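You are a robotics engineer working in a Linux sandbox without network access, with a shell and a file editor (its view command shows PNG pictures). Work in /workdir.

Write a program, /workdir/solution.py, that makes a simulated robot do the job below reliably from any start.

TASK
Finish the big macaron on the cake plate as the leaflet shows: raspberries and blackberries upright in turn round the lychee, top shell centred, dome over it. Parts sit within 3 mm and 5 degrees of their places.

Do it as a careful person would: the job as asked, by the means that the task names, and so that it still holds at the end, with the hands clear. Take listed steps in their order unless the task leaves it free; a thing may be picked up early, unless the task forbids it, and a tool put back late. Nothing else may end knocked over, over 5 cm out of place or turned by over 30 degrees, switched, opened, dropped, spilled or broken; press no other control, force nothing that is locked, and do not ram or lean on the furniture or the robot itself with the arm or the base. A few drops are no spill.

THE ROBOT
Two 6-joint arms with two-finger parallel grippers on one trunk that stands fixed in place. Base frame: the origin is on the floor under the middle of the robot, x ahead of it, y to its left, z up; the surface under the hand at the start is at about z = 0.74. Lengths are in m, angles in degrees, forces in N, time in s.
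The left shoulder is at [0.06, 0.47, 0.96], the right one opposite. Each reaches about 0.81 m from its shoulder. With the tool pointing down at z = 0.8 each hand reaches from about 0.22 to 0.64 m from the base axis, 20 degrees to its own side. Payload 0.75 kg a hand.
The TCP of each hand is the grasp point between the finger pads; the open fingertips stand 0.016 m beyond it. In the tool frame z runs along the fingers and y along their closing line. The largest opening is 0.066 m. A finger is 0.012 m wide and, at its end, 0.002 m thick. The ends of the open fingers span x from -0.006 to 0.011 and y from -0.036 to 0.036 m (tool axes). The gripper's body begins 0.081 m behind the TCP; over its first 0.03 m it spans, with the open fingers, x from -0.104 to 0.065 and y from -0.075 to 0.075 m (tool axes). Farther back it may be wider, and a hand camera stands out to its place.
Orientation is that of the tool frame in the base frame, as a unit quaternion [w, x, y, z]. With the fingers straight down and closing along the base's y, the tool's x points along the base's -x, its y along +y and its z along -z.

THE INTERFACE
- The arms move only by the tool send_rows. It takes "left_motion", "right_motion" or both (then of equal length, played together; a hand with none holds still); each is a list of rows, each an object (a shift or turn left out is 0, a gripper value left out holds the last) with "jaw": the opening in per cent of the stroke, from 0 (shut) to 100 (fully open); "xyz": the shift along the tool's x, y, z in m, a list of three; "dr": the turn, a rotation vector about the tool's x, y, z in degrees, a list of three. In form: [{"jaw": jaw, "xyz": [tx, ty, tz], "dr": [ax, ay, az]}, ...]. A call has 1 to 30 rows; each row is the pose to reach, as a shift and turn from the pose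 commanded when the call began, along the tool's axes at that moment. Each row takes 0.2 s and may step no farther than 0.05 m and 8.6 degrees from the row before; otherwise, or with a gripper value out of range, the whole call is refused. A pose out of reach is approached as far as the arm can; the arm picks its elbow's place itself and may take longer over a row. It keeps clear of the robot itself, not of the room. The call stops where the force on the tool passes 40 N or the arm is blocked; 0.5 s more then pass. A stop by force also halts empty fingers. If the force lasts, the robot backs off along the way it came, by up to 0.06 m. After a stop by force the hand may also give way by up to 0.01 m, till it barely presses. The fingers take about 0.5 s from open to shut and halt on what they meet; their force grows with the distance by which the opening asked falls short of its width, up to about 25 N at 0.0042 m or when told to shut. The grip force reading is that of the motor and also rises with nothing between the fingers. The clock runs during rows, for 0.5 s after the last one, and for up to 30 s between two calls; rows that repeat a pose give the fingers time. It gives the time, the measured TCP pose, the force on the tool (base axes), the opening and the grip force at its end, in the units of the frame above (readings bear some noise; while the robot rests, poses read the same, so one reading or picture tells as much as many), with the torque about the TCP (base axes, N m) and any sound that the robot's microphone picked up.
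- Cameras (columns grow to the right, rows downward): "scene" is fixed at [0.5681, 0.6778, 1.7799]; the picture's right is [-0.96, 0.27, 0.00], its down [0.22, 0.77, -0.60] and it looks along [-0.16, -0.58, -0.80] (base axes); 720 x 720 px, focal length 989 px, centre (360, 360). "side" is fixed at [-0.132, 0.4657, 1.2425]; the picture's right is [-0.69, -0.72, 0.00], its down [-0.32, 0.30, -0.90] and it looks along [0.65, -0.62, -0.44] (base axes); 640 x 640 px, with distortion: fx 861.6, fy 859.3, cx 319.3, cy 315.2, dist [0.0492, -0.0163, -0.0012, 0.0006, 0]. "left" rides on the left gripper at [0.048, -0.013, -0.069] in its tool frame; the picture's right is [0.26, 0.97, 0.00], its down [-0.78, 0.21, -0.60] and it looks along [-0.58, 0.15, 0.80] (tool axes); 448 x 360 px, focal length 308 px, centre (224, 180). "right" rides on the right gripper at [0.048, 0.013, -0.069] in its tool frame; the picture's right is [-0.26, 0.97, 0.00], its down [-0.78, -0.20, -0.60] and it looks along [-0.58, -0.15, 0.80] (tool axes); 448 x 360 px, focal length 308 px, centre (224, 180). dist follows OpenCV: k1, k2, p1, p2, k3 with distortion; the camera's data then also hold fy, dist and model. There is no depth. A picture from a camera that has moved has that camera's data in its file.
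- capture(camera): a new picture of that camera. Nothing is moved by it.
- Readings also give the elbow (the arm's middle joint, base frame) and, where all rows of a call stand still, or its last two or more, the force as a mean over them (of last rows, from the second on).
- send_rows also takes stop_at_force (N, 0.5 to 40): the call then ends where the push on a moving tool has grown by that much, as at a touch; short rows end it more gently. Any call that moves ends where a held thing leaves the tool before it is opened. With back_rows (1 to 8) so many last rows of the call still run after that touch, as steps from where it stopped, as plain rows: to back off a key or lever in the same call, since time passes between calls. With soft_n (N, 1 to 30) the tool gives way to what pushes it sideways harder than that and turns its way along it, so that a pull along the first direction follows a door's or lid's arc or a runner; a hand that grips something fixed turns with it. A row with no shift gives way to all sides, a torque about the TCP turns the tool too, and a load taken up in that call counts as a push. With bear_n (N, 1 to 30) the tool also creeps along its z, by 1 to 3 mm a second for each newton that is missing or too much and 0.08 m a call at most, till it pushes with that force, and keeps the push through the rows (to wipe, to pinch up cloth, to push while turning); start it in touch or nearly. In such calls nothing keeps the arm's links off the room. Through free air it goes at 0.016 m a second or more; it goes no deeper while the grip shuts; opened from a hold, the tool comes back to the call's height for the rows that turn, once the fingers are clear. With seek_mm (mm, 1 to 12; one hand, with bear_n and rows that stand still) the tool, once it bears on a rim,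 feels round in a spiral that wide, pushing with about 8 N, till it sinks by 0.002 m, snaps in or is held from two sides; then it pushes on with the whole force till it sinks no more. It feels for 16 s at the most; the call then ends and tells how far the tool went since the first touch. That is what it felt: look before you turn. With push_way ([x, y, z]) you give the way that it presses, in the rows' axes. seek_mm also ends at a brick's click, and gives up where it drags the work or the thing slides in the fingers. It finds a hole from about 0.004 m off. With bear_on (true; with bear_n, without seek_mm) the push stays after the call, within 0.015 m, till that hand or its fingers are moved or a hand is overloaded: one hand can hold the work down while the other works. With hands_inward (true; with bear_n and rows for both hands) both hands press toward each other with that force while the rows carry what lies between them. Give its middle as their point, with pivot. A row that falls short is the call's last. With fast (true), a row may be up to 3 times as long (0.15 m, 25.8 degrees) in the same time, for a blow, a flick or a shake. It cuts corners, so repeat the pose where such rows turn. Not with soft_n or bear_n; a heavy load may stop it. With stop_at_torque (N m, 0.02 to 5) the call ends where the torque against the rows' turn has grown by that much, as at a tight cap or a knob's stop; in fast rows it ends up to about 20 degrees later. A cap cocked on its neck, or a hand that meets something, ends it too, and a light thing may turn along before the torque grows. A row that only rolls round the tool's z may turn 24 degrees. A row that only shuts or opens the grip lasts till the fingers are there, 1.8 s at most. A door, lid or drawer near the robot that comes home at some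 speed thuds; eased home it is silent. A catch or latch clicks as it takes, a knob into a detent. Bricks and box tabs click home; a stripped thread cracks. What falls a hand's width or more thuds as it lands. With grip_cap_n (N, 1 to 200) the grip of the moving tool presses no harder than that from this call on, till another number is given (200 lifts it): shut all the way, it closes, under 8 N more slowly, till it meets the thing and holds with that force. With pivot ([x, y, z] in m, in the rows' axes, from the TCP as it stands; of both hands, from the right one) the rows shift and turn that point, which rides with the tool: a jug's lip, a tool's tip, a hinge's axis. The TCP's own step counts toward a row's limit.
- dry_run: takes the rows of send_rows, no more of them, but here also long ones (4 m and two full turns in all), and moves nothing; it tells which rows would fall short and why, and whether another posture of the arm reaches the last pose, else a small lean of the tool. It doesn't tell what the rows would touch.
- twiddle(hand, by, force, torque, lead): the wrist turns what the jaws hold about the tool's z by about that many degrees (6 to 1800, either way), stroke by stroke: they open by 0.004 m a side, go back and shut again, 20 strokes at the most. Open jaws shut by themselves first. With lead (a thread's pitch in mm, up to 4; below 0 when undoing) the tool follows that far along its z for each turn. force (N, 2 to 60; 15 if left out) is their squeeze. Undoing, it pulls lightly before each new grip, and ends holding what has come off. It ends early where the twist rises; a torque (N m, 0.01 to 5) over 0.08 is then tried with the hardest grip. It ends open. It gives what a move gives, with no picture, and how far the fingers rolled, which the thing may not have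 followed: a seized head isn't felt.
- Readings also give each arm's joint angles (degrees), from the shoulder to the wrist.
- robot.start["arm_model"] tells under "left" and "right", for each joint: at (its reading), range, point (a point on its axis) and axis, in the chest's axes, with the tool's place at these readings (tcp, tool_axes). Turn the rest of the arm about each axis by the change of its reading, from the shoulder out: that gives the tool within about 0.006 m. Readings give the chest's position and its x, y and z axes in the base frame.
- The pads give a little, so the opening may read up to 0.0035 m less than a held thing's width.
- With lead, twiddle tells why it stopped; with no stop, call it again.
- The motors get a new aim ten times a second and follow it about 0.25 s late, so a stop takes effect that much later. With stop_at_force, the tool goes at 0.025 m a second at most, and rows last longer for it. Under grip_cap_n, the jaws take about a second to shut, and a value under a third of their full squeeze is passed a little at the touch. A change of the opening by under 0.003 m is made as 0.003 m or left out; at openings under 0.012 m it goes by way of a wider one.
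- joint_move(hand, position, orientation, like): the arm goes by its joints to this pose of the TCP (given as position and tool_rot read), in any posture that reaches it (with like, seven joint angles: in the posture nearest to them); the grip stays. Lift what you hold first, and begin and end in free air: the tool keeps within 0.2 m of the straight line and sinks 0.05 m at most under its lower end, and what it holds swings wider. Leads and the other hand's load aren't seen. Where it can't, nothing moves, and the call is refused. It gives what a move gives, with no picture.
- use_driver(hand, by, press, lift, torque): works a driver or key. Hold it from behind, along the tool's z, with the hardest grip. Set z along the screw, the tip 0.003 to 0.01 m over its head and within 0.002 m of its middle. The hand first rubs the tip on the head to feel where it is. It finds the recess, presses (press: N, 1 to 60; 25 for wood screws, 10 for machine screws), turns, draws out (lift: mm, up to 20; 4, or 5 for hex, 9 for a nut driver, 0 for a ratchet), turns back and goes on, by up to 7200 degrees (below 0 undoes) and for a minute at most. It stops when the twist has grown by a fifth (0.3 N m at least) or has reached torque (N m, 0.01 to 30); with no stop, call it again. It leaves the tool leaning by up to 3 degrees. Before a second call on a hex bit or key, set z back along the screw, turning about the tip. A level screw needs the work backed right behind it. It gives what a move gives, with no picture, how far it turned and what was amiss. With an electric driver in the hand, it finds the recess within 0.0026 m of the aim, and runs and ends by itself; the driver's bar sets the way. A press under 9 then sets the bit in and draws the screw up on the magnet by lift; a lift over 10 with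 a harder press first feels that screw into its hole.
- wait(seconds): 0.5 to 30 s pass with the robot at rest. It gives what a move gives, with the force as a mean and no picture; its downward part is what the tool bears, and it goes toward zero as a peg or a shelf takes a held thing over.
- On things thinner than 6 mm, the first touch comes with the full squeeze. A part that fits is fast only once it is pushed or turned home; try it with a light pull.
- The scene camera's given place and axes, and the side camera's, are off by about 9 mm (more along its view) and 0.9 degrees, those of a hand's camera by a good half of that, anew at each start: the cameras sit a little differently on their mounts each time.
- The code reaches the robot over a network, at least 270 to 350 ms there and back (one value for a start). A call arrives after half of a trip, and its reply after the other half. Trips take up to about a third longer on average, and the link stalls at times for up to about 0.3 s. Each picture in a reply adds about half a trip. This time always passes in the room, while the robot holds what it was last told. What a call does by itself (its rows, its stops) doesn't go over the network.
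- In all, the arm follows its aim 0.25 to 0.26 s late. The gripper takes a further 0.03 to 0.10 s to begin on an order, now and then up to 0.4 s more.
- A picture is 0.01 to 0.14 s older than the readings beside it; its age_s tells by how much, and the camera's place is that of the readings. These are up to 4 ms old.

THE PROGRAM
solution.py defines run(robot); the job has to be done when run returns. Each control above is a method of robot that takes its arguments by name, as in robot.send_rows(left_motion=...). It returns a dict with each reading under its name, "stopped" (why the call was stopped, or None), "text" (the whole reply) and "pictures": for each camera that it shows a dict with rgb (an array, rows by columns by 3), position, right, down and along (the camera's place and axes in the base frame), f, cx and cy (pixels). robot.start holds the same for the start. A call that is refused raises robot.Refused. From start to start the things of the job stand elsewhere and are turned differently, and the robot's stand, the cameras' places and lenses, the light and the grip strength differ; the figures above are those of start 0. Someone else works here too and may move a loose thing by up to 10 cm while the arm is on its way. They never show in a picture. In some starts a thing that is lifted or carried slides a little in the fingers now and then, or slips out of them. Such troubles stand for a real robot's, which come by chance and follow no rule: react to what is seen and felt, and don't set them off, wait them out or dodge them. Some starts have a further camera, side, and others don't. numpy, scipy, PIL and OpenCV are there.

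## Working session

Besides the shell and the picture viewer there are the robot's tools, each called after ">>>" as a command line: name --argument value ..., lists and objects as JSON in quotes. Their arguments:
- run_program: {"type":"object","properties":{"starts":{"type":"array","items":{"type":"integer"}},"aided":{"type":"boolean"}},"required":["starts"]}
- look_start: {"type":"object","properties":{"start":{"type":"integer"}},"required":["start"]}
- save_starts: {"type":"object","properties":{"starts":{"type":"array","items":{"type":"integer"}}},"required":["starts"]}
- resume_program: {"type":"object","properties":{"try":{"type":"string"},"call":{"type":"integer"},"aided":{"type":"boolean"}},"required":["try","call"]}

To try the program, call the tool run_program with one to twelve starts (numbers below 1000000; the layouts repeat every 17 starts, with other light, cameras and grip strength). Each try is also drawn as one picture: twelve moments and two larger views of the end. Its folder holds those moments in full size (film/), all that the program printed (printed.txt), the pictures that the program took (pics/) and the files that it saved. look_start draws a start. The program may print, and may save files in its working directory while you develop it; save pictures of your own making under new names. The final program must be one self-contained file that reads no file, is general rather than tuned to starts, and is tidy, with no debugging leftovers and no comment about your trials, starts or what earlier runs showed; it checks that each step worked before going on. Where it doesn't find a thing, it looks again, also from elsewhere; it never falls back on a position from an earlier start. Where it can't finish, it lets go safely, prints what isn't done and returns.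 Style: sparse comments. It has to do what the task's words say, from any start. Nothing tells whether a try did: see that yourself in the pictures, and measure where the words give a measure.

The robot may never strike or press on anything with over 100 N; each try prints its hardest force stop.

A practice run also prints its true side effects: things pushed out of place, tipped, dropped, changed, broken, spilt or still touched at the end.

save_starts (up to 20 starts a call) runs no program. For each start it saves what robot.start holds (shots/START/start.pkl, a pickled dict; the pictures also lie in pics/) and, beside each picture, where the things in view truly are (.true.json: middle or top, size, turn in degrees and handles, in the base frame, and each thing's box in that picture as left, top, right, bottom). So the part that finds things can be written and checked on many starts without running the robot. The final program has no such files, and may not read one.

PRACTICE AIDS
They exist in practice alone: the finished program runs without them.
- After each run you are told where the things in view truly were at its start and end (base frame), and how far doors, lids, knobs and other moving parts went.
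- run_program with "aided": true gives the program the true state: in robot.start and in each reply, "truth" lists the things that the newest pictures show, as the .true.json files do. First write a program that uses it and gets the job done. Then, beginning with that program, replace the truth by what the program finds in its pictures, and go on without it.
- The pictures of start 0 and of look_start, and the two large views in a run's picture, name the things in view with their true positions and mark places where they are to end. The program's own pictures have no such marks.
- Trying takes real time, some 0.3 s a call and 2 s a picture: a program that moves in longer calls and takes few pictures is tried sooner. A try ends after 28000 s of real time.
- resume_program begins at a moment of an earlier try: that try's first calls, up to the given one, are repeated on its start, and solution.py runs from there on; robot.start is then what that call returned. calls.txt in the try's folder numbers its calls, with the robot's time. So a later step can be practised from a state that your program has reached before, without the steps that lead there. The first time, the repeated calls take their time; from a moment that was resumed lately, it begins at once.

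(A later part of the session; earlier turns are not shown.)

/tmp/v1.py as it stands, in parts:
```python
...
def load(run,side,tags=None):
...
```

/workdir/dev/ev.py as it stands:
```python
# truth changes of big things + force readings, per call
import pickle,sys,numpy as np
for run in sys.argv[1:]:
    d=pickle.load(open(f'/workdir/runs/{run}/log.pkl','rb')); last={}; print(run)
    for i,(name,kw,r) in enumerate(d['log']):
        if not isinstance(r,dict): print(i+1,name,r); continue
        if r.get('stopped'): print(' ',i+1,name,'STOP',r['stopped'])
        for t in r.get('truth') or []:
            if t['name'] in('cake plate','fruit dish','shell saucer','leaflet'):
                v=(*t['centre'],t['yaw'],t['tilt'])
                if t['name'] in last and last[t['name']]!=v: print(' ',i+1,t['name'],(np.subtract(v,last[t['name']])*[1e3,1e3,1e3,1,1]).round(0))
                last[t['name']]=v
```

>>> run_program --starts '[0,2,3,5,6,7,8,9,11,12,13,14]' --aided true

```text
start 0: the program ran to its end; ended at 742 s after 363 calls; force stops 0; side effects: bm top is still touched; picture: runs/012_start0/film.png
truly, at the start (base frame, m): cake plate middle [0.491, -0.088, 0.757], turned -110.0 degrees; raspberry middle [0.369, 0.203, 0.754], turned -97.0 degrees; blackberry middle [0.407, 0.096, 0.754], turned -47.0 degrees; raspberry middle [0.363, 0.153, 0.754], turned 3.0 degrees; blackberry middle [0.47, 0.19, 0.754], turned 53.0 degrees; raspberry middle [0.356, 0.102, 0.754], turned 103.0 degrees; blackberry middle [0.464, 0.14, 0.754], turned 153.0 degrees; raspberry middle [0.42, 0.197, 0.754], turned -157.0 degrees; blackberry middle [0.457, 0.089, 0.754], turned -107.0 degrees; peeled lychee middle [0.413, 0.146, 0.753], turned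 -97.0 degrees; rose topped shell middle [0.315, -0.266, 0.76], turned 172.0 degrees; cake dome middle [0.506, -0.333, 0.798], turned 84.0 degrees; fruit dish middle [0.413, 0.146, 0.745], turned -97.0 degrees; shell saucer middle [0.301, -0.237, 0.742], turned -91.0 degrees; leaflet middle [0.724, -0.082, 0.873], turned -93.0 degrees
truly, at the end (base frame, m): cake plate middle [0.491, -0.088, 0.757], turned -110.0 degrees; raspberry middle [0.463, -0.101, 0.78], turned -128.0 degrees; blackberry middle [0.46, -0.078, 0.78], turned -43.0 degrees; raspberry middle [0.478, -0.059, 0.78], turned -22.0 degrees; blackberry middle [0.501, -0.058, 0.78], turned -33.0 degrees; raspberry middle [0.505, -0.117, 0.78], turned 79.0 degrees; blackberry middle [0.48, -0.118, 0.78], turned 68.0 degrees; raspberry middle [0.521, -0.075, 0.78], turned 167.0 degrees; blackberry middle [0.521, -0.1, 0.78], turned -105.0 degrees; peeled lychee middle [0.49, -0.086, 0.779], turned -145.0 degrees; rose topped shell middle [0.49, -0.092, 0.828], turned 175.0 degrees; cake dome middle [0.506, -0.333, 0.798], turned 84.0 degrees; leaflet middle [0.724, -0.082, 0.873], turned -93.0 degrees; shell saucer middle [0.301, -0.237, 0.742], turned -91.0 degrees; fruit dish middle [0.413, 0.146, 0.745], turned -97.0 degrees
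~~~~~~~~~~~^^
  File "solution.py", line 1215, in work
    self.serve(SHELL, [TOP])
    ~~~~~~~~~~^^^^^^^^^^^^^^
  File "solution.py", line 1190, in serve
    self.recover(leg)
    ~~~~~~~~~~~~^^^^^
  File "solution.py", line 1196, in recover
    raise Trouble("holding")
<run_path>.Trouble: holding

[362 741s] TROUBLE the plate isn't where it was
calls 363 pics 147 time 741.1

start 2: the program ran to its end; ended at 734 s after 362 calls; force stops 0; side effects: bm top is still touched; picture: runs/012_start2/film.png
truly, at the start (base frame, m): cake plate middle [0.406, -0.114, 0.757], turned 44.0 degrees; raspberry middle [0.429, 0.171, 0.754], turned -93.0 degrees; blackberry middle [0.475, 0.066, 0.754], turned -43.0 degrees; raspberry middle [0.427, 0.12, 0.754], turned 7.0 degrees; blackberry middle [0.531, 0.165, 0.754], turned 57.0 degrees; raspberry middle [0.424, 0.069, 0.754], turned 107.0 degrees; blackberry middle [0.529, 0.114, 0.754], turned 157.0 degrees; raspberry middle [0.48, 0.168, 0.754], turned -153.0 degrees; blackberry middle [0.526, 0.063, 0.754], turned -103.0 degrees; peeled lychee middle [0.478, 0.117, 0.753], turned -93.0 degrees; rose topped shell middle [0.436, -0.397, 0.759], turned 104.0 degrees; cake dome middle [0.691, -0.363, 0.798], turned -52.0 degrees; fruit dish middle [0.478, 0.117, 0.745], turned -93.0 degrees; shell saucer middle [0.461, -0.325, 0.742], turned -103.0 degrees
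truly, at the end (base frame, m): cake plate middle [0.406, -0.114, 0.757], turned 44.0 degrees; raspberry middle [0.427, -0.136, 0.78], turned -116.0 degrees; blackberry middle [0.438, -0.115, 0.78], turned -23.0 degrees; raspberry middle [0.383, -0.137, 0.78], turned -7.0 degrees; blackberry middle [0.405, -0.146, 0.78], turned -1.0 degrees; raspberry middle [0.429, -0.092, 0.78], turned 97.0 degrees; blackberry middle [0.407, -0.081, 0.78], turned 173.0 degrees; raspberry middle [0.384, -0.09, 0.78], turned -177.0 degrees; blackberry middle [0.373, -0.113, 0.78], turned -136.0 degrees; peeled lychee middle [0.406, -0.116, 0.779], turned -68.0 degrees; rose topped shell middle [0.406, -0.116, 0.83], turned 139.0 degrees; cake dome middle [0.691, -0.363, 0.798], turned -52.0 degrees; shell saucer middle [0.461, -0.325, 0.742], turned -103.0 degrees; fruit dish middle [0.478, 0.117, 0.745], turned -93.0 degrees; leaflet middle [0.776, -0.013, 0.873], turned -80.0 degrees
~~~~~~~~~~~^^
  File "solution.py", line 1215, in work
    self.serve(SHELL, [TOP])
    ~~~~~~~~~~^^^^^^^^^^^^^^
  File "solution.py", line 1190, in serve
    self.recover(leg)
    ~~~~~~~~~~~~^^^^^
  File "solution.py", line 1196, in recover
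    raise Trouble("holding")
<run_path>.Trouble: holding

[306 625s] TROUBLE the right arm stopped: stopped in row 3 (right hand): the held thing left the tool; the commanded pose is now the measured one|[361 733s] TROUBLE the plate isn't where it was
calls 362 pics 143 time 732.9

start 3: the program ran to its end; ended at 665 s after 315 calls; force stops 0; side effects: none; picture: runs/012_start3/film.png
truly, at the start (base frame, m): cake plate middle [0.246, -0.101, 0.757], turned 180.0 degrees; raspberry middle [0.385, 0.117, 0.754], turned -91.0 degrees; blackberry middle [0.434, 0.014, 0.754], turned -41.0 degrees; raspberry middle [0.384, 0.066, 0.754], turned 9.0 degrees; blackberry middle [0.486, 0.115, 0.754], turned 59.0 degrees; raspberry middle [0.383, 0.015, 0.754], turned 109.0 degrees; blackberry middle [0.486, 0.064, 0.754], turned 159.0 degrees; raspberry middle [0.436, 0.116, 0.754], turned -151.0 degrees; blackberry middle [0.485, 0.013, 0.754], turned -101.0 degrees; peeled lychee middle [0.435, 0.065, 0.753], turned -91.0 degrees; rose topped shell middle [0.436, -0.195, 0.757], turned 150.0 degrees; cake dome middle [0.404, -0.417, 0.798], turned -118.0 degrees; fruit dish middle [0.435, 0.065, 0.745], turned -91.0 degrees; shell saucer middle [0.27, -0.295, 0.742], turned -90.0 degrees; leaflet middle [0.647, -0.176, 0.873], turned -89.0 degrees
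truly, at the end (base frame, m): cake plate middle [0.246, -0.101, 0.757], turned 180.0 degrees; raspberry middle [0.268, -0.078, 0.78], turned -113.0 degrees; blackberry middle [0.277, -0.102, 0.78], turned -28.0 degrees; raspberry middle [0.224, -0.078, 0.78], turned -103.0 degrees; blackberry middle [0.245, -0.07, 0.78], turned 94.0 degrees; raspberry middle [0.268, -0.124, 0.78], turned 111.0 degrees; blackberry middle [0.245, -0.133, 0.78], turned 98.0 degrees; raspberry middle [0.223, -0.124, 0.78], turned 94.0 degrees; blackberry middle [0.215, -0.102, 0.78], turned -6.0 degrees; peeled lychee middle [0.246, -0.102, 0.779], turned 177.0 degrees; rose topped shell middle [0.245, -0.101, 0.807], turned 177.0 degrees; cake dome middle [0.246, -0.101, 0.808], turned -64.0 degrees; shell saucer middle [0.27, -0.295, 0.742], turned -90.0 degrees; green macaron box middle [0.275, -0.655, 0.762], turned -2.0 degrees; address label middle [0.455, -0.7, 0.815], turned -90.0 degrees; label feeder middle [0.481, -0.7, 0.777], turned -90.0 degrees

calls 315 pics 120 time 664.7

start 5: the program ran to its end; ended at 794 s after 410 calls; force stops 0; side effects: none; picture: runs/012_start5/film.png
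truly, at the start (base frame, m): cake plate middle [0.352, -0.167, 0.757], turned 155.0 degrees; raspberry middle [0.425, 0.128, 0.754], turned -94.0 degrees; blackberry middle [0.469, 0.023, 0.754], turned -44.0 degrees; raspberry middle [0.421, 0.077, 0.754], turned 6.0 degrees; blackberry middle [0.526, 0.121, 0.754], turned 56.0 degrees; raspberry middle [0.418, 0.026, 0.754], turned 106.0 degrees; blackberry middle [0.523, 0.07, 0.754], turned 156.0 degrees; raspberry middle [0.476, 0.124, 0.754], turned -154.0 degrees; blackberry middle [0.52, 0.019, 0.754], turned -104.0 degrees; peeled lychee middle [0.472, 0.073, 0.753], turned -94.0 degrees; rose topped shell middle [0.341, -0.407, 0.76], turned -100.0 degrees; cake dome middle [0.499, -0.374, 0.798], turned -82.0 degrees; shell saucer middle [0.314, -0.384, 0.742], turned -82.0 degrees; fruit dish middle [0.472, 0.073, 0.745], turned -94.0 degrees; leaflet middle [0.696, -0.252, 0.873], turned -87.0 degrees
truly, at the end (base frame, m): cake plate middle [0.352, -0.167, 0.757], turned 155.0 degrees; raspberry middle [0.323, -0.155, 0.78], turned -106.0 degrees; blackberry middle [0.362, -0.198, 0.78], turned -65.0 degrees; raspberry middle [0.381, -0.18, 0.78], turned -36.0 degrees; blackberry middle [0.322, -0.178, 0.78], turned 77.0 degrees; raspberry middle [0.365, -0.138, 0.78], turned 100.0 degrees; blackberry middle [0.382, -0.156, 0.78], turned -176.0 degrees; raspberry middle [0.339, -0.196, 0.78], turned -175.0 degrees; blackberry middle [0.34, -0.137, 0.78], turned -132.0 degrees; peeled lychee middle [0.352, -0.167, 0.779], turned -138.0 degrees; rose topped shell middle [0.351, -0.167, 0.807], turned -62.0 degrees; cake dome middle [0.352, -0.167, 0.808], turned -49.0 degrees; shell saucer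 middle [0.314, -0.384, 0.742], turned -82.0 degrees; green macaron box middle [0.325, -0.705, 0.762], turned -2.0 degrees; address label middle [0.505, -0.75, 0.815], turned -90.0 degrees; pink macaron box middle [0.325, -0.788, 0.762], turned 1.0 degrees
[171 349s] TROUBLE the blackberry isn't where it was
calls 410 pics 162 time 794.0

start 6: the program ran to its end; ended at 154 s after 61 calls; force stops 0; side effects: bm raspberry3 is still touched; picture: runs/012_start6/film.png
truly, at the start (base frame, m): cake plate middle [0.554, -0.093, 0.757], turned 128.0 degrees; raspberry middle [0.468, 0.219, 0.754], turned -94.0 degrees; blackberry middle [0.512, 0.114, 0.754], turned -44.0 degrees; raspberry middle [0.464, 0.168, 0.754], turned 6.0 degrees; blackberry middle [0.57, 0.212, 0.754], turned 56.0 degrees; raspberry middle [0.461, 0.117, 0.754], turned 106.0 degrees; blackberry middle [0.566, 0.161, 0.754], turned 156.0 degrees; raspberry middle [0.519, 0.215, 0.754], turned -154.0 degrees; blackberry middle [0.563, 0.11, 0.754], turned -104.0 degrees; peeled lychee middle [0.515, 0.165, 0.753], turned -94.0 degrees; rose topped shell middle [0.332, -0.272, 0.76], turned 152.0 degrees; cake dome middle [0.587, -0.368, 0.798], turned 69.0 degrees; shell saucer middle [0.339, -0.204, 0.742], turned -86.0 degrees; fruit dish middle [0.515, 0.165, 0.745], turned -94.0 degrees
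truly, at the end (base frame, m): cake plate middle [0.515, -0.034, 0.757], turned 128.0 degrees; raspberry middle [0.468, 0.219, 0.754], turned -94.0 degrees; blackberry middle [0.512, 0.114, 0.754], turned -44.0 degrees; raspberry middle [0.464, 0.168, 0.754], turned 6.0 degrees; blackberry middle [0.57, 0.212, 0.754], turned 56.0 degrees; raspberry middle [0.566, -0.09, 0.806], turned 112.0 degrees; blackberry middle [0.566, 0.161, 0.754], turned 156.0 degrees; raspberry middle [0.519, 0.215, 0.754], turned -154.0 degrees; blackberry middle [0.563, 0.11, 0.754], turned -104.0 degrees; peeled lychee middle [0.515, 0.165, 0.753], turned -94.0 degrees; rose topped shell middle [0.332, -0.272, 0.76], turned 152.0 degrees; cake dome middle [0.587, -0.368, 0.798], turned 69.0 degrees; leaflet middle [0.795, -0.062, 0.873], turned -89.0 degrees; shell saucer middle [0.339, -0.204, 0.742], turned -86.0 degrees; fruit dish middle [0.515, 0.165, 0.745], turned -94.0 degrees
, line 1211, in work
    self.serve(RASPBERRY, range(first, 8, 2))
    ~~~~~~~~~~^^^^^^^^^^^^^^^^^^^^^^^^^^^^^^^
  File "solution.py", line 1190, in serve
    self.recover(leg)
    ~~~~~~~~~~~~^^^^^
  File "solution.py", line 1196, in recover
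    raise Trouble("holding")
<run_path>.Trouble: holding

[60 153s] TROUBLE the plate isn't where it was
calls 61 pics 27 time 153.2

start 7: the program ran to its end; ended at 707 s after 361 calls; force stops 0; side effects: none; picture: runs/012_start7/film.png
truly, at the start (base frame, m): cake plate middle [0.417, -0.141, 0.757], turned -103.0 degrees; raspberry middle [0.386, 0.112, 0.754], turned -87.0 degrees; blackberry middle [0.443, 0.013, 0.754], turned -37.0 degrees; raspberry middle [0.389, 0.062, 0.754], turned 13.0 degrees; blackberry middle [0.488, 0.118, 0.754], turned 63.0 degrees; raspberry middle [0.392, 0.011, 0.754], turned 113.0 degrees; blackberry middle [0.491, 0.067, 0.754], turned 163.0 degrees; raspberry middle [0.437, 0.115, 0.754], turned -147.0 degrees; blackberry middle [0.493, 0.016, 0.754], turned -97.0 degrees; peeled lychee middle [0.44, 0.064, 0.753], turned -87.0 degrees; rose topped shell middle [0.293, -0.35, 0.76], turned -78.0 degrees; cake dome middle [0.478, -0.36, 0.798], turned 101.0 degrees; fruit dish middle [0.44, 0.064, 0.745], turned -87.0 degrees; shell saucer middle [0.312, -0.352, 0.742], turned -104.0 degrees; leaflet middle [0.71, -0.118, 0.873], turned -87.0 degrees
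truly, at the end (base frame, m): cake plate middle [0.417, -0.141, 0.757], turned -103.0 degrees; raspberry middle [0.433, -0.168, 0.78], turned -132.0 degrees; blackberry middle [0.385, -0.135, 0.78], turned -36.0 degrees; raspberry middle [0.444, -0.124, 0.78], turned -3.0 degrees; blackberry middle [0.409, -0.173, 0.78], turned 3.0 degrees; raspberry middle [0.399, -0.115, 0.78], turned 103.0 degrees; blackberry middle [0.423, -0.11, 0.78], turned 86.0 degrees; raspberry middle [0.389, -0.158, 0.78], turned -127.0 degrees; blackberry middle [0.448, -0.148, 0.78], turned -81.0 degrees; peeled lychee middle [0.417, -0.143, 0.779], turned -68.0 degrees; rose topped shell middle [0.417, -0.141, 0.807], turned -63.0 degrees; cake dome middle [0.418, -0.141, 0.808], turned 128.0 degrees; shell saucer middle [0.312, -0.352, 0.742], turned -104.0 degrees; green macaron box middle [0.325, -0.705, 0.762], turned -2.0 degrees; address label middle [0.505, -0.75, 0.815], turned -90.0 degrees; pink macaron box middle [0.325, -0.788, 0.762], turned 1.0 degrees
[129 273s] TROUBLE the raspberry isn't where it was
calls 361 pics 147 time 706.8

start 8: the program ran to its end; ended at 594 s after 307 calls; force stops 0; side effects: bm top is still touched; picture: runs/012_start8/film.png
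truly, at the start (base frame, m): cake plate middle [0.469, -0.158, 0.757], turned 90.0 degrees; raspberry middle [0.431, 0.098, 0.754], turned -99.0 degrees; blackberry middle [0.466, -0.011, 0.754], turned -49.0 degrees; raspberry middle [0.423, 0.047, 0.754], turned 1.0 degrees; blackberry middle [0.532, 0.083, 0.754], turned 51.0 degrees; raspberry middle [0.416, -0.003, 0.754], turned 101.0 degrees; blackberry middle [0.524, 0.032, 0.754], turned 151.0 degrees; raspberry middle [0.481, 0.09, 0.754], turned -159.0 degrees; blackberry middle [0.517, -0.018, 0.754], turned -109.0 degrees; peeled lychee middle [0.474, 0.04, 0.753], turned -99.0 degrees; rose topped shell middle [0.286, -0.337, 0.76], turned -114.0 degrees; cake dome middle [0.5, -0.355, 0.798], turned -102.0 degrees; fruit dish middle [0.474, 0.04, 0.745], turned -99.0 degrees; shell saucer middle [0.308, -0.346, 0.742], turned -87.0 degrees
truly, at the end (base frame, m): cake plate middle [0.469, -0.158, 0.757], turned 90.0 degrees; raspberry middle [0.445, -0.182, 0.78], turned -121.0 degrees; blackberry middle [0.469, -0.191, 0.78], turned -82.0 degrees; raspberry middle [0.491, -0.182, 0.78], turned -17.0 degrees; blackberry middle [0.436, -0.159, 0.78], turned 55.0 degrees; raspberry middle [0.445, -0.136, 0.78], turned 89.0 degrees; blackberry middle [0.501, -0.159, 0.78], turned -178.0 degrees; raspberry middle [0.492, -0.136, 0.78], turned 176.0 degrees; blackberry middle [0.468, -0.126, 0.78], turned -144.0 degrees; peeled lychee middle [0.469, -0.16, 0.779], turned -106.0 degrees; rose topped shell middle [0.469, -0.158, 0.827], turned -105.0 degrees; cake dome middle [0.5, -0.355, 0.798], turned -102.0 degrees; fruit dish middle [0.474, 0.04, 0.745], turned -99.0 degrees; shell saucer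 middle [0.308, -0.346, 0.742], turned -87.0 degrees; leaflet middle [0.749, -0.209, 0.873], turned -95.0 degrees
~~~~~~~~~~~^^
  File "solution.py", line 1215, in work
    self.serve(SHELL, [TOP])
    ~~~~~~~~~~^^^^^^^^^^^^^^
  File "solution.py", line 1190, in serve
    self.recover(leg)
    ~~~~~~~~~~~~^^^^^
  File "solution.py", line 1196, in recover
    raise Trouble("holding")
<run_path>.Trouble: holding

[306 593s] TROUBLE the plate isn't where it was
calls 307 pics 124 time 592.7

start 9: the program ran to its end; ended at 551 s after 278 calls; force stops 0; side effects: none; picture: runs/012_start9/film.png
truly, at the start (base frame, m): cake plate middle [0.372, -0.016, 0.757], turned -4.0 degrees; raspberry middle [0.379, 0.24, 0.754], turned -99.0 degrees; blackberry middle [0.413, 0.131, 0.754], turned -49.0 degrees; raspberry middle [0.371, 0.19, 0.754], turned 1.0 degrees; blackberry middle [0.48, 0.223, 0.754], turned 51.0 degrees; raspberry middle [0.363, 0.139, 0.754], turned 101.0 degrees; blackberry middle [0.472, 0.173, 0.754], turned 151.0 degrees; raspberry middle [0.429, 0.232, 0.754], turned -159.0 degrees; blackberry middle [0.463, 0.123, 0.754], turned -109.0 degrees; peeled lychee middle [0.421, 0.181, 0.753], turned -99.0 degrees; rose topped shell middle [0.351, -0.26, 0.759], turned 96.0 degrees; cake dome middle [0.494, -0.317, 0.798], turned 11.0 degrees; shell saucer middle [0.315, -0.177, 0.742], turned -84.0 degrees; fruit dish middle [0.421, 0.181, 0.745], turned -99.0 degrees; leaflet middle [0.729, -0.137, 0.873], turned -81.0 degrees
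truly, at the end (base frame, m): cake plate middle [0.372, -0.016, 0.757], turned -4.0 degrees; raspberry middle [0.35, 0.008, 0.78], turned -122.0 degrees; blackberry middle [0.34, -0.014, 0.78], turned -78.0 degrees; raspberry middle [0.396, 0.005, 0.78], turned -11.0 degrees; blackberry middle [0.37, -0.047, 0.78], turned 69.0 degrees; raspberry middle [0.348, -0.037, 0.78], turned 87.0 degrees; blackberry middle [0.374, 0.015, 0.78], turned 156.0 degrees; raspberry middle [0.394, -0.04, 0.78], turned 176.0 degrees; blackberry middle [0.403, -0.018, 0.78], turned -154.0 degrees; peeled lychee middle [0.372, -0.016, 0.779], turned -112.0 degrees; rose topped shell middle [0.371, -0.016, 0.807], turned 115.0 degrees; cake dome middle [0.371, -0.016, 0.808], turned 46.0 degrees; green macaron box middle [0.325, -0.555, 0.762], turned -2.0 degrees; address label middle [0.505, -0.6, 0.815], turned -90.0 degrees; pink macaron box middle [0.325, -0.638, 0.762], turned 1.0 degrees; label feeder middle [0.531, -0.6, 0.777], turned -90.0 degrees

calls 278 pics 112 time 550.3

start 11: the program ran to its end; ended at 683 s after 350 calls; force stops 0; side effects: bm dome is still touched; picture: runs/012_start11/film.png
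truly, at the start (base frame, m): cake plate middle [0.418, -0.11, 0.757], turned -112.0 degrees; raspberry middle [0.378, 0.172, 0.754], turned -95.0 degrees; blackberry middle [0.42, 0.066, 0.754], turned -45.0 degrees; raspberry middle [0.373, 0.121, 0.754], turned 5.0 degrees; blackberry middle [0.48, 0.163, 0.754], turned 55.0 degrees; raspberry middle [0.369, 0.07, 0.754], turned 105.0 degrees; blackberry middle [0.475, 0.112, 0.754], turned 155.0 degrees; raspberry middle [0.429, 0.167, 0.754], turned -155.0 degrees; blackberry middle [0.47, 0.061, 0.754], turned -105.0 degrees; peeled lychee middle [0.424, 0.116, 0.753], turned -95.0 degrees; rose topped shell middle [0.374, -0.419, 0.759], turned 131.0 degrees; cake dome middle [0.568, -0.314, 0.798], turned -74.0 degrees; fruit dish middle [0.424, 0.116, 0.745], turned -95.0 degrees; shell saucer middle [0.355, -0.338, 0.742], turned -73.0 degrees
truly, at the end (base frame, m): cake plate middle [0.418, -0.11, 0.757], turned -112.0 degrees; raspberry middle [0.431, -0.14, 0.78], turned -118.0 degrees; blackberry middle [0.388, -0.098, 0.78], turned -53.0 degrees; raspberry middle [0.405, -0.081, 0.78], turned -3.0 degrees; blackberry middle [0.407, -0.138, 0.78], turned -19.0 degrees; raspberry middle [0.446, -0.097, 0.78], turned 89.0 degrees; blackberry middle [0.43, -0.079, 0.78], turned 163.0 degrees; raspberry middle [0.388, -0.122, 0.78], turned 178.0 degrees; blackberry middle [0.45, -0.121, 0.78], turned -91.0 degrees; peeled lychee middle [0.419, -0.11, 0.779], turned -95.0 degrees; rose topped shell middle [0.417, -0.11, 0.807], turned 167.0 degrees; cake dome middle [0.418, -0.111, 0.815], turned -46.0 degrees; fruit dish middle [0.424, 0.116, 0.745], turned -95.0 degrees; shell saucer middle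 [0.355, -0.338, 0.742], turned -73.0 degrees; leaflet middle [0.815, -0.086, 0.873], turned -94.0 degrees
~~~~~~~~~^^
  File "solution.py", line 1217, in work
    self.serve(DOME, [COVER])
    ~~~~~~~~~~^^^^^^^^^^^^^^^
  File "solution.py", line 1190, in serve
    self.recover(leg)
    ~~~~~~~~~~~~^^^^^
  File "solution.py", line 1196, in recover
    raise Trouble("holding")
<run_path>.Trouble: holding

[92 206s] TROUBLE the raspberry isn't where it was|[349 682s] TROUBLE the plate isn't where it was
calls 350 pics 142 time 681.8

start 12: the program ran to its end; ended at 494 s after 246 calls; force stops 0; side effects: bm top is still touched; picture: runs/012_start12/film.png
truly, at the start (base frame, m): cake plate middle [0.49, -0.023, 0.757], turned 89.0 degrees; raspberry middle [0.474, 0.262, 0.754], turned -85.0 degrees; blackberry middle [0.535, 0.165, 0.754], turned -35.0 degrees; raspberry middle [0.479, 0.211, 0.754], turned 15.0 degrees; blackberry middle [0.576, 0.271, 0.754], turned 65.0 degrees; raspberry middle [0.484, 0.16, 0.754], turned 115.0 degrees; blackberry middle [0.581, 0.22, 0.754], turned 165.0 degrees; raspberry middle [0.525, 0.266, 0.754], turned -145.0 degrees; blackberry middle [0.585, 0.169, 0.754], turned -95.0 degrees; peeled lychee middle [0.53, 0.216, 0.753], turned -85.0 degrees; rose topped shell middle [0.653, -0.058, 0.757], turned -178.0 degrees; cake dome middle [0.574, -0.253, 0.798], turned -7.0 degrees; shell saucer middle [0.42, -0.195, 0.742], turned -90.0 degrees; fruit dish middle [0.53, 0.216, 0.745], turned -85.0 degrees
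truly, at the end (base frame, m): cake plate middle [0.49, -0.023, 0.757], turned 90.0 degrees; raspberry middle [0.513, -0.044, 0.78], turned -148.0 degrees; blackberry middle [0.49, 0.009, 0.78], turned -25.0 degrees; raspberry middle [0.467, -0.046, 0.78], turned -35.0 degrees; blackberry middle [0.523, -0.022, 0.78], turned -8.0 degrees; raspberry middle [0.468, -0.001, 0.78], turned 102.0 degrees; blackberry middle [0.459, -0.022, 0.78], turned 116.0 degrees; raspberry middle [0.514, -0.001, 0.78], turned 169.0 degrees; blackberry middle [0.489, -0.054, 0.78], turned -92.0 degrees; peeled lychee middle [0.491, -0.022, 0.779], turned -112.0 degrees; rose topped shell middle [0.475, -0.027, 0.826], turned 174.0 degrees; cake dome middle [0.574, -0.253, 0.798], turned -7.0 degrees; shell saucer middle [0.42, -0.195, 0.742], turned -90.0 degrees; fruit dish middle [0.53, 0.216, 0.745], turned -85.0 degrees; leaflet middle [0.852, 0.057, 0.873], turned -97.0 degrees
~~~~~~~~~~~^^
  File "solution.py", line 1215, in work
    self.serve(SHELL, [TOP])
    ~~~~~~~~~~^^^^^^^^^^^^^^
  File "solution.py", line 1190, in serve
    self.recover(leg)
    ~~~~~~~~~~~~^^^^^
  File "solution.py", line 1196, in recover
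    raise Trouble("holding")
<run_path>.Trouble: holding

[245 492s] TROUBLE the plate isn't where it was
calls 246 pics 100 time 492.3

start 13: the program ran to its end; ended at 651 s after 326 calls; force stops 0; side effects: bm top is still touched; picture: runs/012_start13/film.png
truly, at the start (base frame, m): cake plate middle [0.45, -0.06, 0.757], turned -90.0 degrees; raspberry middle [0.444, 0.177, 0.754], turned -86.0 degrees; blackberry middle [0.501, 0.079, 0.754], turned -36.0 degrees; raspberry middle [0.447, 0.126, 0.754], turned 14.0 degrees; blackberry middle [0.546, 0.184, 0.754], turned 64.0 degrees; raspberry middle [0.45, 0.075, 0.754], turned 114.0 degrees; blackberry middle [0.549, 0.133, 0.754], turned 164.0 degrees; raspberry middle [0.495, 0.18, 0.754], turned -146.0 degrees; blackberry middle [0.552, 0.082, 0.754], turned -96.0 degrees; peeled lychee middle [0.498, 0.129, 0.753], turned -86.0 degrees; rose topped shell middle [0.405, -0.253, 0.76], turned -107.0 degrees; cake dome middle [0.638, -0.278, 0.798], turned -157.0 degrees; fruit dish middle [0.498, 0.129, 0.745], turned -86.0 degrees; shell saucer middle [0.376, -0.248, 0.742], turned -93.0 degrees
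truly, at the end (base frame, m): cake plate middle [0.45, -0.06, 0.757], turned -90.0 degrees; raspberry middle [0.473, -0.083, 0.78], turned -105.0 degrees; blackberry middle [0.45, -0.093, 0.78], turned -89.0 degrees; raspberry middle [0.426, -0.081, 0.78], turned 29.0 degrees; blackberry middle [0.449, -0.027, 0.78], turned 79.0 degrees; raspberry middle [0.427, -0.036, 0.78], turned 109.0 degrees; blackberry middle [0.417, -0.058, 0.78], turned 119.0 degrees; raspberry middle [0.472, -0.036, 0.78], turned -146.0 degrees; blackberry middle [0.481, -0.059, 0.78], turned -114.0 degrees; peeled lychee middle [0.448, -0.058, 0.779], turned -95.0 degrees; rose topped shell middle [0.447, -0.063, 0.83], turned -93.0 degrees; cake dome middle [0.638, -0.278, 0.798], turned -157.0 degrees; fruit dish middle [0.498, 0.129, 0.745], turned -86.0 degrees; shell saucer middle [0.376, -0.248, 0.742], turned -93.0 degrees; leaflet middle [0.87, -0.13, 0.873], turned -88.0 degrees
~~~~~~~~~~~^^
  File "solution.py", line 1215, in work
    self.serve(SHELL, [TOP])
    ~~~~~~~~~~^^^^^^^^^^^^^^
  File "solution.py", line 1190, in serve
    self.recover(leg)
    ~~~~~~~~~~~~^^^^^
  File "solution.py", line 1196, in recover
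    raise Trouble("holding")
<run_path>.Trouble: holding

[205 413s] TROUBLE the blackberry isn't where it was|[325 650s] TROUBLE the plate isn't where it was
calls 326 pics 128 time 649.5

start 14: the program ran to its end; ended at 543 s after 271 calls; force stops 0; side effects: none; picture: runs/012_start14/film.png
truly, at the start (base frame, m): cake plate middle [0.416, 0.042, 0.757], turned -29.0 degrees; raspberry middle [0.41, 0.322, 0.754], turned -97.0 degrees; blackberry middle [0.448, 0.214, 0.754], turned -47.0 degrees; raspberry middle [0.404, 0.272, 0.754], turned 3.0 degrees; blackberry middle [0.511, 0.309, 0.754], turned 53.0 degrees; raspberry middle [0.397, 0.221, 0.754], turned 103.0 degrees; blackberry middle [0.505, 0.258, 0.754], turned 153.0 degrees; raspberry middle [0.461, 0.316, 0.754], turned -157.0 degrees; blackberry middle [0.498, 0.208, 0.754], turned -107.0 degrees; peeled lychee middle [0.454, 0.265, 0.753], turned -97.0 degrees; rose topped shell middle [0.388, -0.235, 0.759], turned 178.0 degrees; cake dome middle [0.566, -0.26, 0.798], turned -1.0 degrees; shell saucer middle [0.393, -0.162, 0.742], turned -113.0 degrees; fruit dish middle [0.454, 0.265, 0.745], turned -97.0 degrees
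truly, at the end (base frame, m): cake plate middle [0.416, 0.042, 0.757], turned -29.0 degrees; raspberry middle [0.389, 0.058, 0.78], turned -125.0 degrees; blackberry middle [0.385, 0.033, 0.78], turned -73.0 degrees; raspberry middle [0.431, 0.07, 0.78], turned -14.0 degrees; blackberry middle [0.407, 0.073, 0.78], turned 72.0 degrees; raspberry middle [0.444, 0.026, 0.78], turned 89.0 degrees; blackberry middle [0.446, 0.051, 0.78], turned 101.0 degrees; raspberry middle [0.401, 0.014, 0.78], turned 172.0 degrees; blackberry middle [0.424, 0.012, 0.78], turned -67.0 degrees; peeled lychee middle [0.417, 0.041, 0.779], turned -138.0 degrees; rose topped shell middle [0.415, 0.041, 0.807], turned -163.0 degrees; cake dome middle [0.417, 0.042, 0.808], turned 31.0 degrees; green macaron box middle [0.375, -0.505, 0.762], turned -2.0 degrees; pink macaron box middle [0.375, -0.588, 0.762], turned 1.0 degrees; address label middle [0.555, -0.55, 0.815], turned -90.0 degrees; fruit dish middle [0.454, 0.265, 0.745], turned -97.0 degrees
truly, parts that move: white carton left bottom flap turns from 90 (shut) to 0 (open) degrees: 0 at the start, 0 to 0 on the way, 0 at the end

calls 271 pics 113 time 542.6
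```

```bash
cd /workdir; for s in 0 2 3 5 6 7 8 9 11 12 13 14; do echo "== $s"; grep TRUTH runs/012_start$s/dbg.txt | tail -1 | cut -c1-230; grep -B1 TROUBLE runs/012_start$s/dbg.txt | grep -v TROUBLE | cut -c1-150; done; python3 dev/ev.py $(cd runs; ls -d 012_*) | cut -c1-150
```

```text
== 0
[351 720s] TRUTH rasp 1.2 t0 z770; blac 1.3 t0 z770; rasp 0.5 t0 z770; blac 1.0 t0 z770; rasp 0.5 t0 z770; blac 0.1 t0 z770; rasp 1.1 t0 z770; blac 1.0 t0 z770; peel 2.2 t0 z770
[362 741s]  plate [0.3479 0.2191 0.3081] 0.008313 0.09375 1
== 2
[349 708s] TRUTH rasp 1.6 t0 z770; blac 0.4 t0 z770; rasp 0.7 t0 z770; blac 0.4 t0 z770; rasp 0.3 t0 z770; blac 1.1 t0 z770; rasp 1.0 t0 z770; blac 1.1 t0 z770; peel 2.0 t0 z770
[305 623s]  held [ 2.7889 -0.0198  4.2116]
--
[361 733s]  plate [-0.0802 -0.1649 -0.4041] 0.0124 0.1 1
== 3
[311 654s] TRUTH rasp 0.7 t0 z770; blac 1.4 t0 z770; rasp 0.7 t0 z770; blac 1.5 t0 z770; rasp 0.7 t0 z770; blac 1.0 t0 z770; rasp 0.5 t0 z770; blac 1.4 t0 z770; peel 1.0 t0 z770; rose 1.0 t0 z791; cake 0.0 t0 z750
== 5
[406 785s] TRUTH rasp 1.5 t0 z770; blac 1.3 t0 z770; rasp 0.5 t0 z770; blac 0.1 t0 z770; rasp 0.5 t0 z770; blac 0.1 t0 z770; rasp 0.5 t0 z770; blac 1.0 t0 z770; peel 0.0 t0 z770; rose 1.0 t0 z791; cake 0.0 t0 z750
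[171 349s]  locate blackberry [0. 0. 0.] dz 0 1 0 0
== 6
[60 153s]  plate [-14.0238  -2.6007   0.0424] -0.2853 0.342 0.1008
== 7
[357 696s] TRUTH rasp 1.0 t0 z770; blac 1.4 t0 z770; rasp 0.2 t0 z770; blac 1.1 t0 z770; rasp 1.6 t0 z770; blac 1.2 t0 z770; rasp 0.8 t0 z770; blac 0.3 t0 z770; peel 2.0 t0 z770; rose 0.0 t0 z791; cake 1.0 t0 z750
[129 273s]  locate raspberry [ 0.0357  0.0354 -0.0938] dz 0.1421 1 0 0
== 8
[293 569s] TRUTH rasp 1.9 t0 z770; blac 0.9 t0 z770; rasp 1.5 t0 z770; blac 1.4 t0 z770; rasp 1.5 t0 z770; blac 1.0 t0 z770; rasp 0.7 t0 z770; blac 1.0 t0 z770; peel 2.0 t0 z770
[306 593s]  plate [-2.5211 -1.6504  1.3832] 0.004867 0.09375 1
== 9
[274 540s] TRUTH rasp 1.0 t0 z770; blac 0.2 t0 z770; rasp 0.2 t0 z770; blac 1.0 t0 z770; rasp 0.2 t0 z770; blac 1.0 t0 z770; rasp 1.0 t0 z770; blac 1.0 t0 z770; peel 0.0 t0 z770; rose 1.0 t0 z791; cake 1.0 t0 z750
== 11
[333 651s] TRUTH rasp 0.7 t0 z770; blac 0.3 t0 z770; rasp 0.7 t0 z770; blac 2.0 t0 z770; rasp 1.6 t0 z770; blac 1.3 t0 z770; rasp 0.7 t0 z770; blac 2.5 t0 z770; peel 1.0 t0 z770; rose 1.0 t0 z791
[92 206s]  locate raspberry [0. 0. 0.] dz 0 1 0 0
--
[349 682s]  plate [ 0.0129  0.6577 -0.0002] 0.005034 0.2375 0.4737
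== 12
[231 458s] TRUTH rasp 1.7 t0 z770; blac 0.1 t0 z770; rasp 0.5 t0 z770; blac 1.4 t0 z770; rasp 0.9 t0 z770; blac 1.5 t0 z770; rasp 1.5 t0 z770; blac 1.4 t0 z770; peel 1.4 t0 z770
[245 492s]  plate [0. 0. 0.] -2.803e-18 0 0
== 13
[313 621s] TRUTH rasp 0.5 t0 z770; blac 0.9 t0 z770; rasp 2.1 t0 z770; blac 1.4 t0 z770; rasp 1.4 t0 z770; blac 2.2 t0 z770; rasp 1.5 t0 z770; blac 1.5 t0 z770; peel 2.8 t0 z770
[205 413s]  locate blackberry [ 3.9011 -4.33   -0.9331] dz 0.07485 0.8958 0.4186 1
--
[325 650s]  plate [ 1.5338  0.4599 -0.5983] -0.009184 0.06875 1
== 14
[266 524s] TRUTH rasp 1.1 t0 z770; blac 0.3 t0 z770; rasp 0.5 t0 z770; blac 0.3 t0 z770; rasp 0.5 t0 z770; blac 0.8 t0 z770; rasp 0.5 t0 z770; blac 1.2 t0 z770; peel 1.4 t0 z770; rose 1.4 t0 z791; cake 1.0 t0 z750
012_start0
012_start11
012_start12
  204 cake plate [0. 0. 0. 1. 0.]
012_start13
012_start14
012_start2
  306 send_rows STOP stopped in row 3 (right hand): the held thing left the tool; the commanded pose is now the measured one
012_start3
012_start5
012_start6
  30 cake plate [-39.  59.   0.   0.   0.]
012_start7
012_start8
012_start9
```

```bash
cd /workdir && cat > dev/near.py <<'EOF'
# near.py run from to : truth of the named things + tool pose per call
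import pickle,sys,numpy as np
run,a,b,name=sys.argv[1],int(sys.argv[2]),int(sys.argv[3]),sys.argv[4]
d=pickle.load(open(f'/workdir/runs/{run}/log.pkl','rb')); last=None
for i,(n,kw,r) in enumerate(d['log']):
    if not a<=i+1<=b: continue
    if not isinstance(r,dict): print(i+1,r); continue
    side=kw.get('camera') or kw.get('hand') or ('left' if 'left_motion' in kw else 'right')
    T=[(*(np.array(t['centre'])*1e3).round().astype(int).tolist(),int(t['yaw']),t['tilt']) for t in r.get('truth') or [] if name in t['name']]
    s=f"{i+1} {n[:4]} {side[0]} "+(f"{r[side+'_position']} w{r[side+'_grip_width']} F{r[side+'_contact_force']} g{r[side+'_grip_force']}" if side+'_position' in r else '')
    print(s, T if T!=last else '', r.get('stopped') or '', [l for l in r['text'].split('\n') if 'sound' in l or 'heard' in l] or ''); last=T
EOF
python3 dev/near.py 012_start5 165 176 blackb; python3 dev/near.py 012_start7 124 134 raspb;  python3 dev/near.py 012_start11 88 96 raspb; python3 dev/near.py 012_start13 200 210 blackb; python3 dev/near.py 012_start2 296 312 shell
```

```text
165 capt r  [(415, 47, 754, -46, 0), (526, 121, 754, 56, 0), (523, 70, 754, 156, 0), (520, 19, 754, -104, 0)]  
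166 send r [0.3362, -0.1866, 0.7954] w0.0248 F[-0.6, -1.2, 0.2] g0.0   
167 capt r    
168 send r [0.3342, -0.1903, 0.8232] w0.0248 F[0.4, 0.6, -0.5] g0.0   
169 capt r    
170 send r [0.4572, 0.0256, 0.7971] w0.0358 F[1.3, 1.4, -0.5] g0.0   
171 capt r    
172 capt r    
173 send r [0.4568, 0.0259, 0.8237] w0.0358 F[0.2, 0.3, -0.7] g0.0   
174 join r [0.4558, 0.0239, 0.8177] w0.0358 F[0.2, 0.4, 1.8] g0.1   
175 send r [0.3393, -0.4479, 0.9997] w0.0358 F[1.0, 0.8, -0.3] g0.0   
176 send l [0.3254, 0.3243, 0.9989] w0.066 F[0.9, -1.4, -0.5] g0.2   
124 capt l  [(433, -168, 780, -132, 0), (444, -124, 780, -3, 0), (399, -115, 780, 103, 0), (390, 10, 754, -158, 0)]  
125 send l [0.3847, 0.002, 0.7995] w0.0247 F[-0.9, 0.4, -1.0] g0.1   
126 capt l    
127 send l [0.3392, 0.445, 1.0007] w0.0247 F[0.9, -0.2, -0.2] g0.1   
128 send r [0.3889, 0.0074, 0.7945] w0.0357 F[0.4, -0.5, 0.2] g0.0 [(433, -168, 780, -132, 0), (444, -124, 780, -3, 0), (399, -115, 780, 103, 0), (417, 24, 754, -159, 0)]  
129 capt r    
130 capt r    
131 send r [0.389, 0.0074, 0.8271] w0.0357 F[-1.7, -2.1, -0.1] g0.1   
132 join r [0.3884, 0.0062, 0.8227] w0.0357 F[0.0, 0.4, 1.3] g0.0   
133 send r [0.3284, -0.4554, 0.9988] w0.0357 F[-0.3, -0.4, -0.7] g0.1   
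134 send l [0.3331, 0.3244, 0.9989] w0.0657 F[0.1, -0.7, 0.4] g0.1   
88 send r [0.3986, -0.0913, 0.8298] w0.0247 F[0.2, 0.1, -0.7] g0.1 [(378, 172, 754, -95, 0), (405, -81, 780, -3, 0), (446, -97, 780, 89, 0), (429, 167, 754, -155, 0)]  
89 capt r    
90 send r [0.3302, -0.443, 0.9997] w0.0247 F[0.8, 0.6, 0.3] g0.0   
91 send l [0.38, 0.1678, 0.7981] w0.036 F[-0.8, 1.0, 0.0] g0.0 [(373, 74, 754, -99, 0), (405, -81, 780, -3, 0), (446, -97, 780, 89, 0), (429, 167, 754, -155, 0)]  
92 capt l    
93 capt l    
94 send l [0.3795, 0.1677, 0.8277] w0.036 F[0.1, 0.2, -0.5] g0.0   
95 join l [0.379, 0.168, 0.8257] w0.036 F[-0.4, -0.5, 0.8] g0.2   
96 send l [0.322, 0.3207, 1.0006] w0.0661 F[0.7, -0.7, 0.5] g0.1   
200 send l [0.5444, 0.0746, 0.7642] w0.036 F[0.6, -0.1, -0.9] g0.1 [(501, 79, 754, -36, 0), (449, -27, 780, 79, 0), (417, -58, 780, 119, 0), (552, 82, 754, -96, 0)]  
201 capt l    
202 send l [0.5438, 0.077, 0.7634] w0.036 F[0.0, 0.3, 0.2] g0.1   
203 send l [0.5435, 0.0754, 0.7639] w0.036 F[-1.1, 1.4, -0.2] g0.1   
204 send l [0.5429, 0.0754, 0.764] w0.0182 F[0.3, -0.4, 0.5] g2.8 [(501, 79, 754, -36, 0), (449, -27, 780, 79, 0), (417, -58, 780, 119, 0), (552, 81, 755, -96, 0)]  
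205 capt l    
206 capt l    
207 send l [0.5445, 0.0753, 0.796] w0.0182 F[1.0, -1.0, -0.5] g2.8 [(501, 79, 754, -36, 0), (449, -27, 780, 79, 0), (417, -58, 780, 119, 0), (553, 80, 787, -96, 1)]  
208 join l [0.5428, 0.0769, 0.7911] w0.0182 F[0.1, 0.6, 0.5] g2.4 [(501, 79, 754, -36, 0), (449, -27, 780, 79, 0), (417, -58, 780, 119, 0), (551, 82, 782, -96, 0)]  
209 send l [0.3282, 0.3412, 0.9999] w0.0659 F[0.5, -0.5, 1.1] g0.0 [(501, 79, 754, -36, 0), (449, -27, 780, 79, 0), (417, -58, 780, 119, 0), (551, 82, 754, -96, 0)]  
210 capt l    
296 send r [0.4136, 0.0631, 0.8] w0.0449 F[1.9, 3.2, -0.6] g0.0 [(436, -397, 759, 104, 4), (461, -325, 742, -103, 0)]  
297 capt r    
298 send r [0.4205, 0.0711, 0.7767] w0.0449 F[-1.1, -2.0, -1.0] g0.1   
299 capt r    
300 send r [0.4188, 0.0687, 0.7678] w0.0449 F[3.2, 3.9, -1.0] g0.1   
301 send r [0.4192, 0.0695, 0.7696] w0.0449 F[2.1, 4.3, -1.6] g0.0   
302 send r [0.4184, 0.069, 0.7693] w0.0449 F[0.6, 0.8, -0.1] g0.1   
303 send r [0.4208, 0.0697, 0.7733] w0.0449 F[1.7, 1.7, -0.3] g0.1   
304 send r [0.4217, 0.072, 0.7759] w0.0239 F[4.1, 3.4, 3.1] g3.3   
305 capt r    
306 send r [0.4215, 0.0724, 0.8] w0.0055 F[-0.2, 1.0, -2.2] g0.0  stopped in row 3 (right hand): the held thing left the tool; the commanded pose is now the measured one 
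307 capt r    
308 send r [0.4209, 0.0714, 0.827] w0.0 F[-1.6, -0.9, -1.0] g8.4   
309 join r [0.4199, 0.0698, 0.8212] w0.0 F[0.6, 0.6, 1.9] g8.7   
310 send r [0.3318, -0.4462, 0.9999] w0.0 F[-1.0, -0.2, 0.6] g8.4   
311 send l [0.3274, 0.3265, 0.9959] w0.066 F[0.5, 0.3, 0.2] g0.2   
312 capt l    
```

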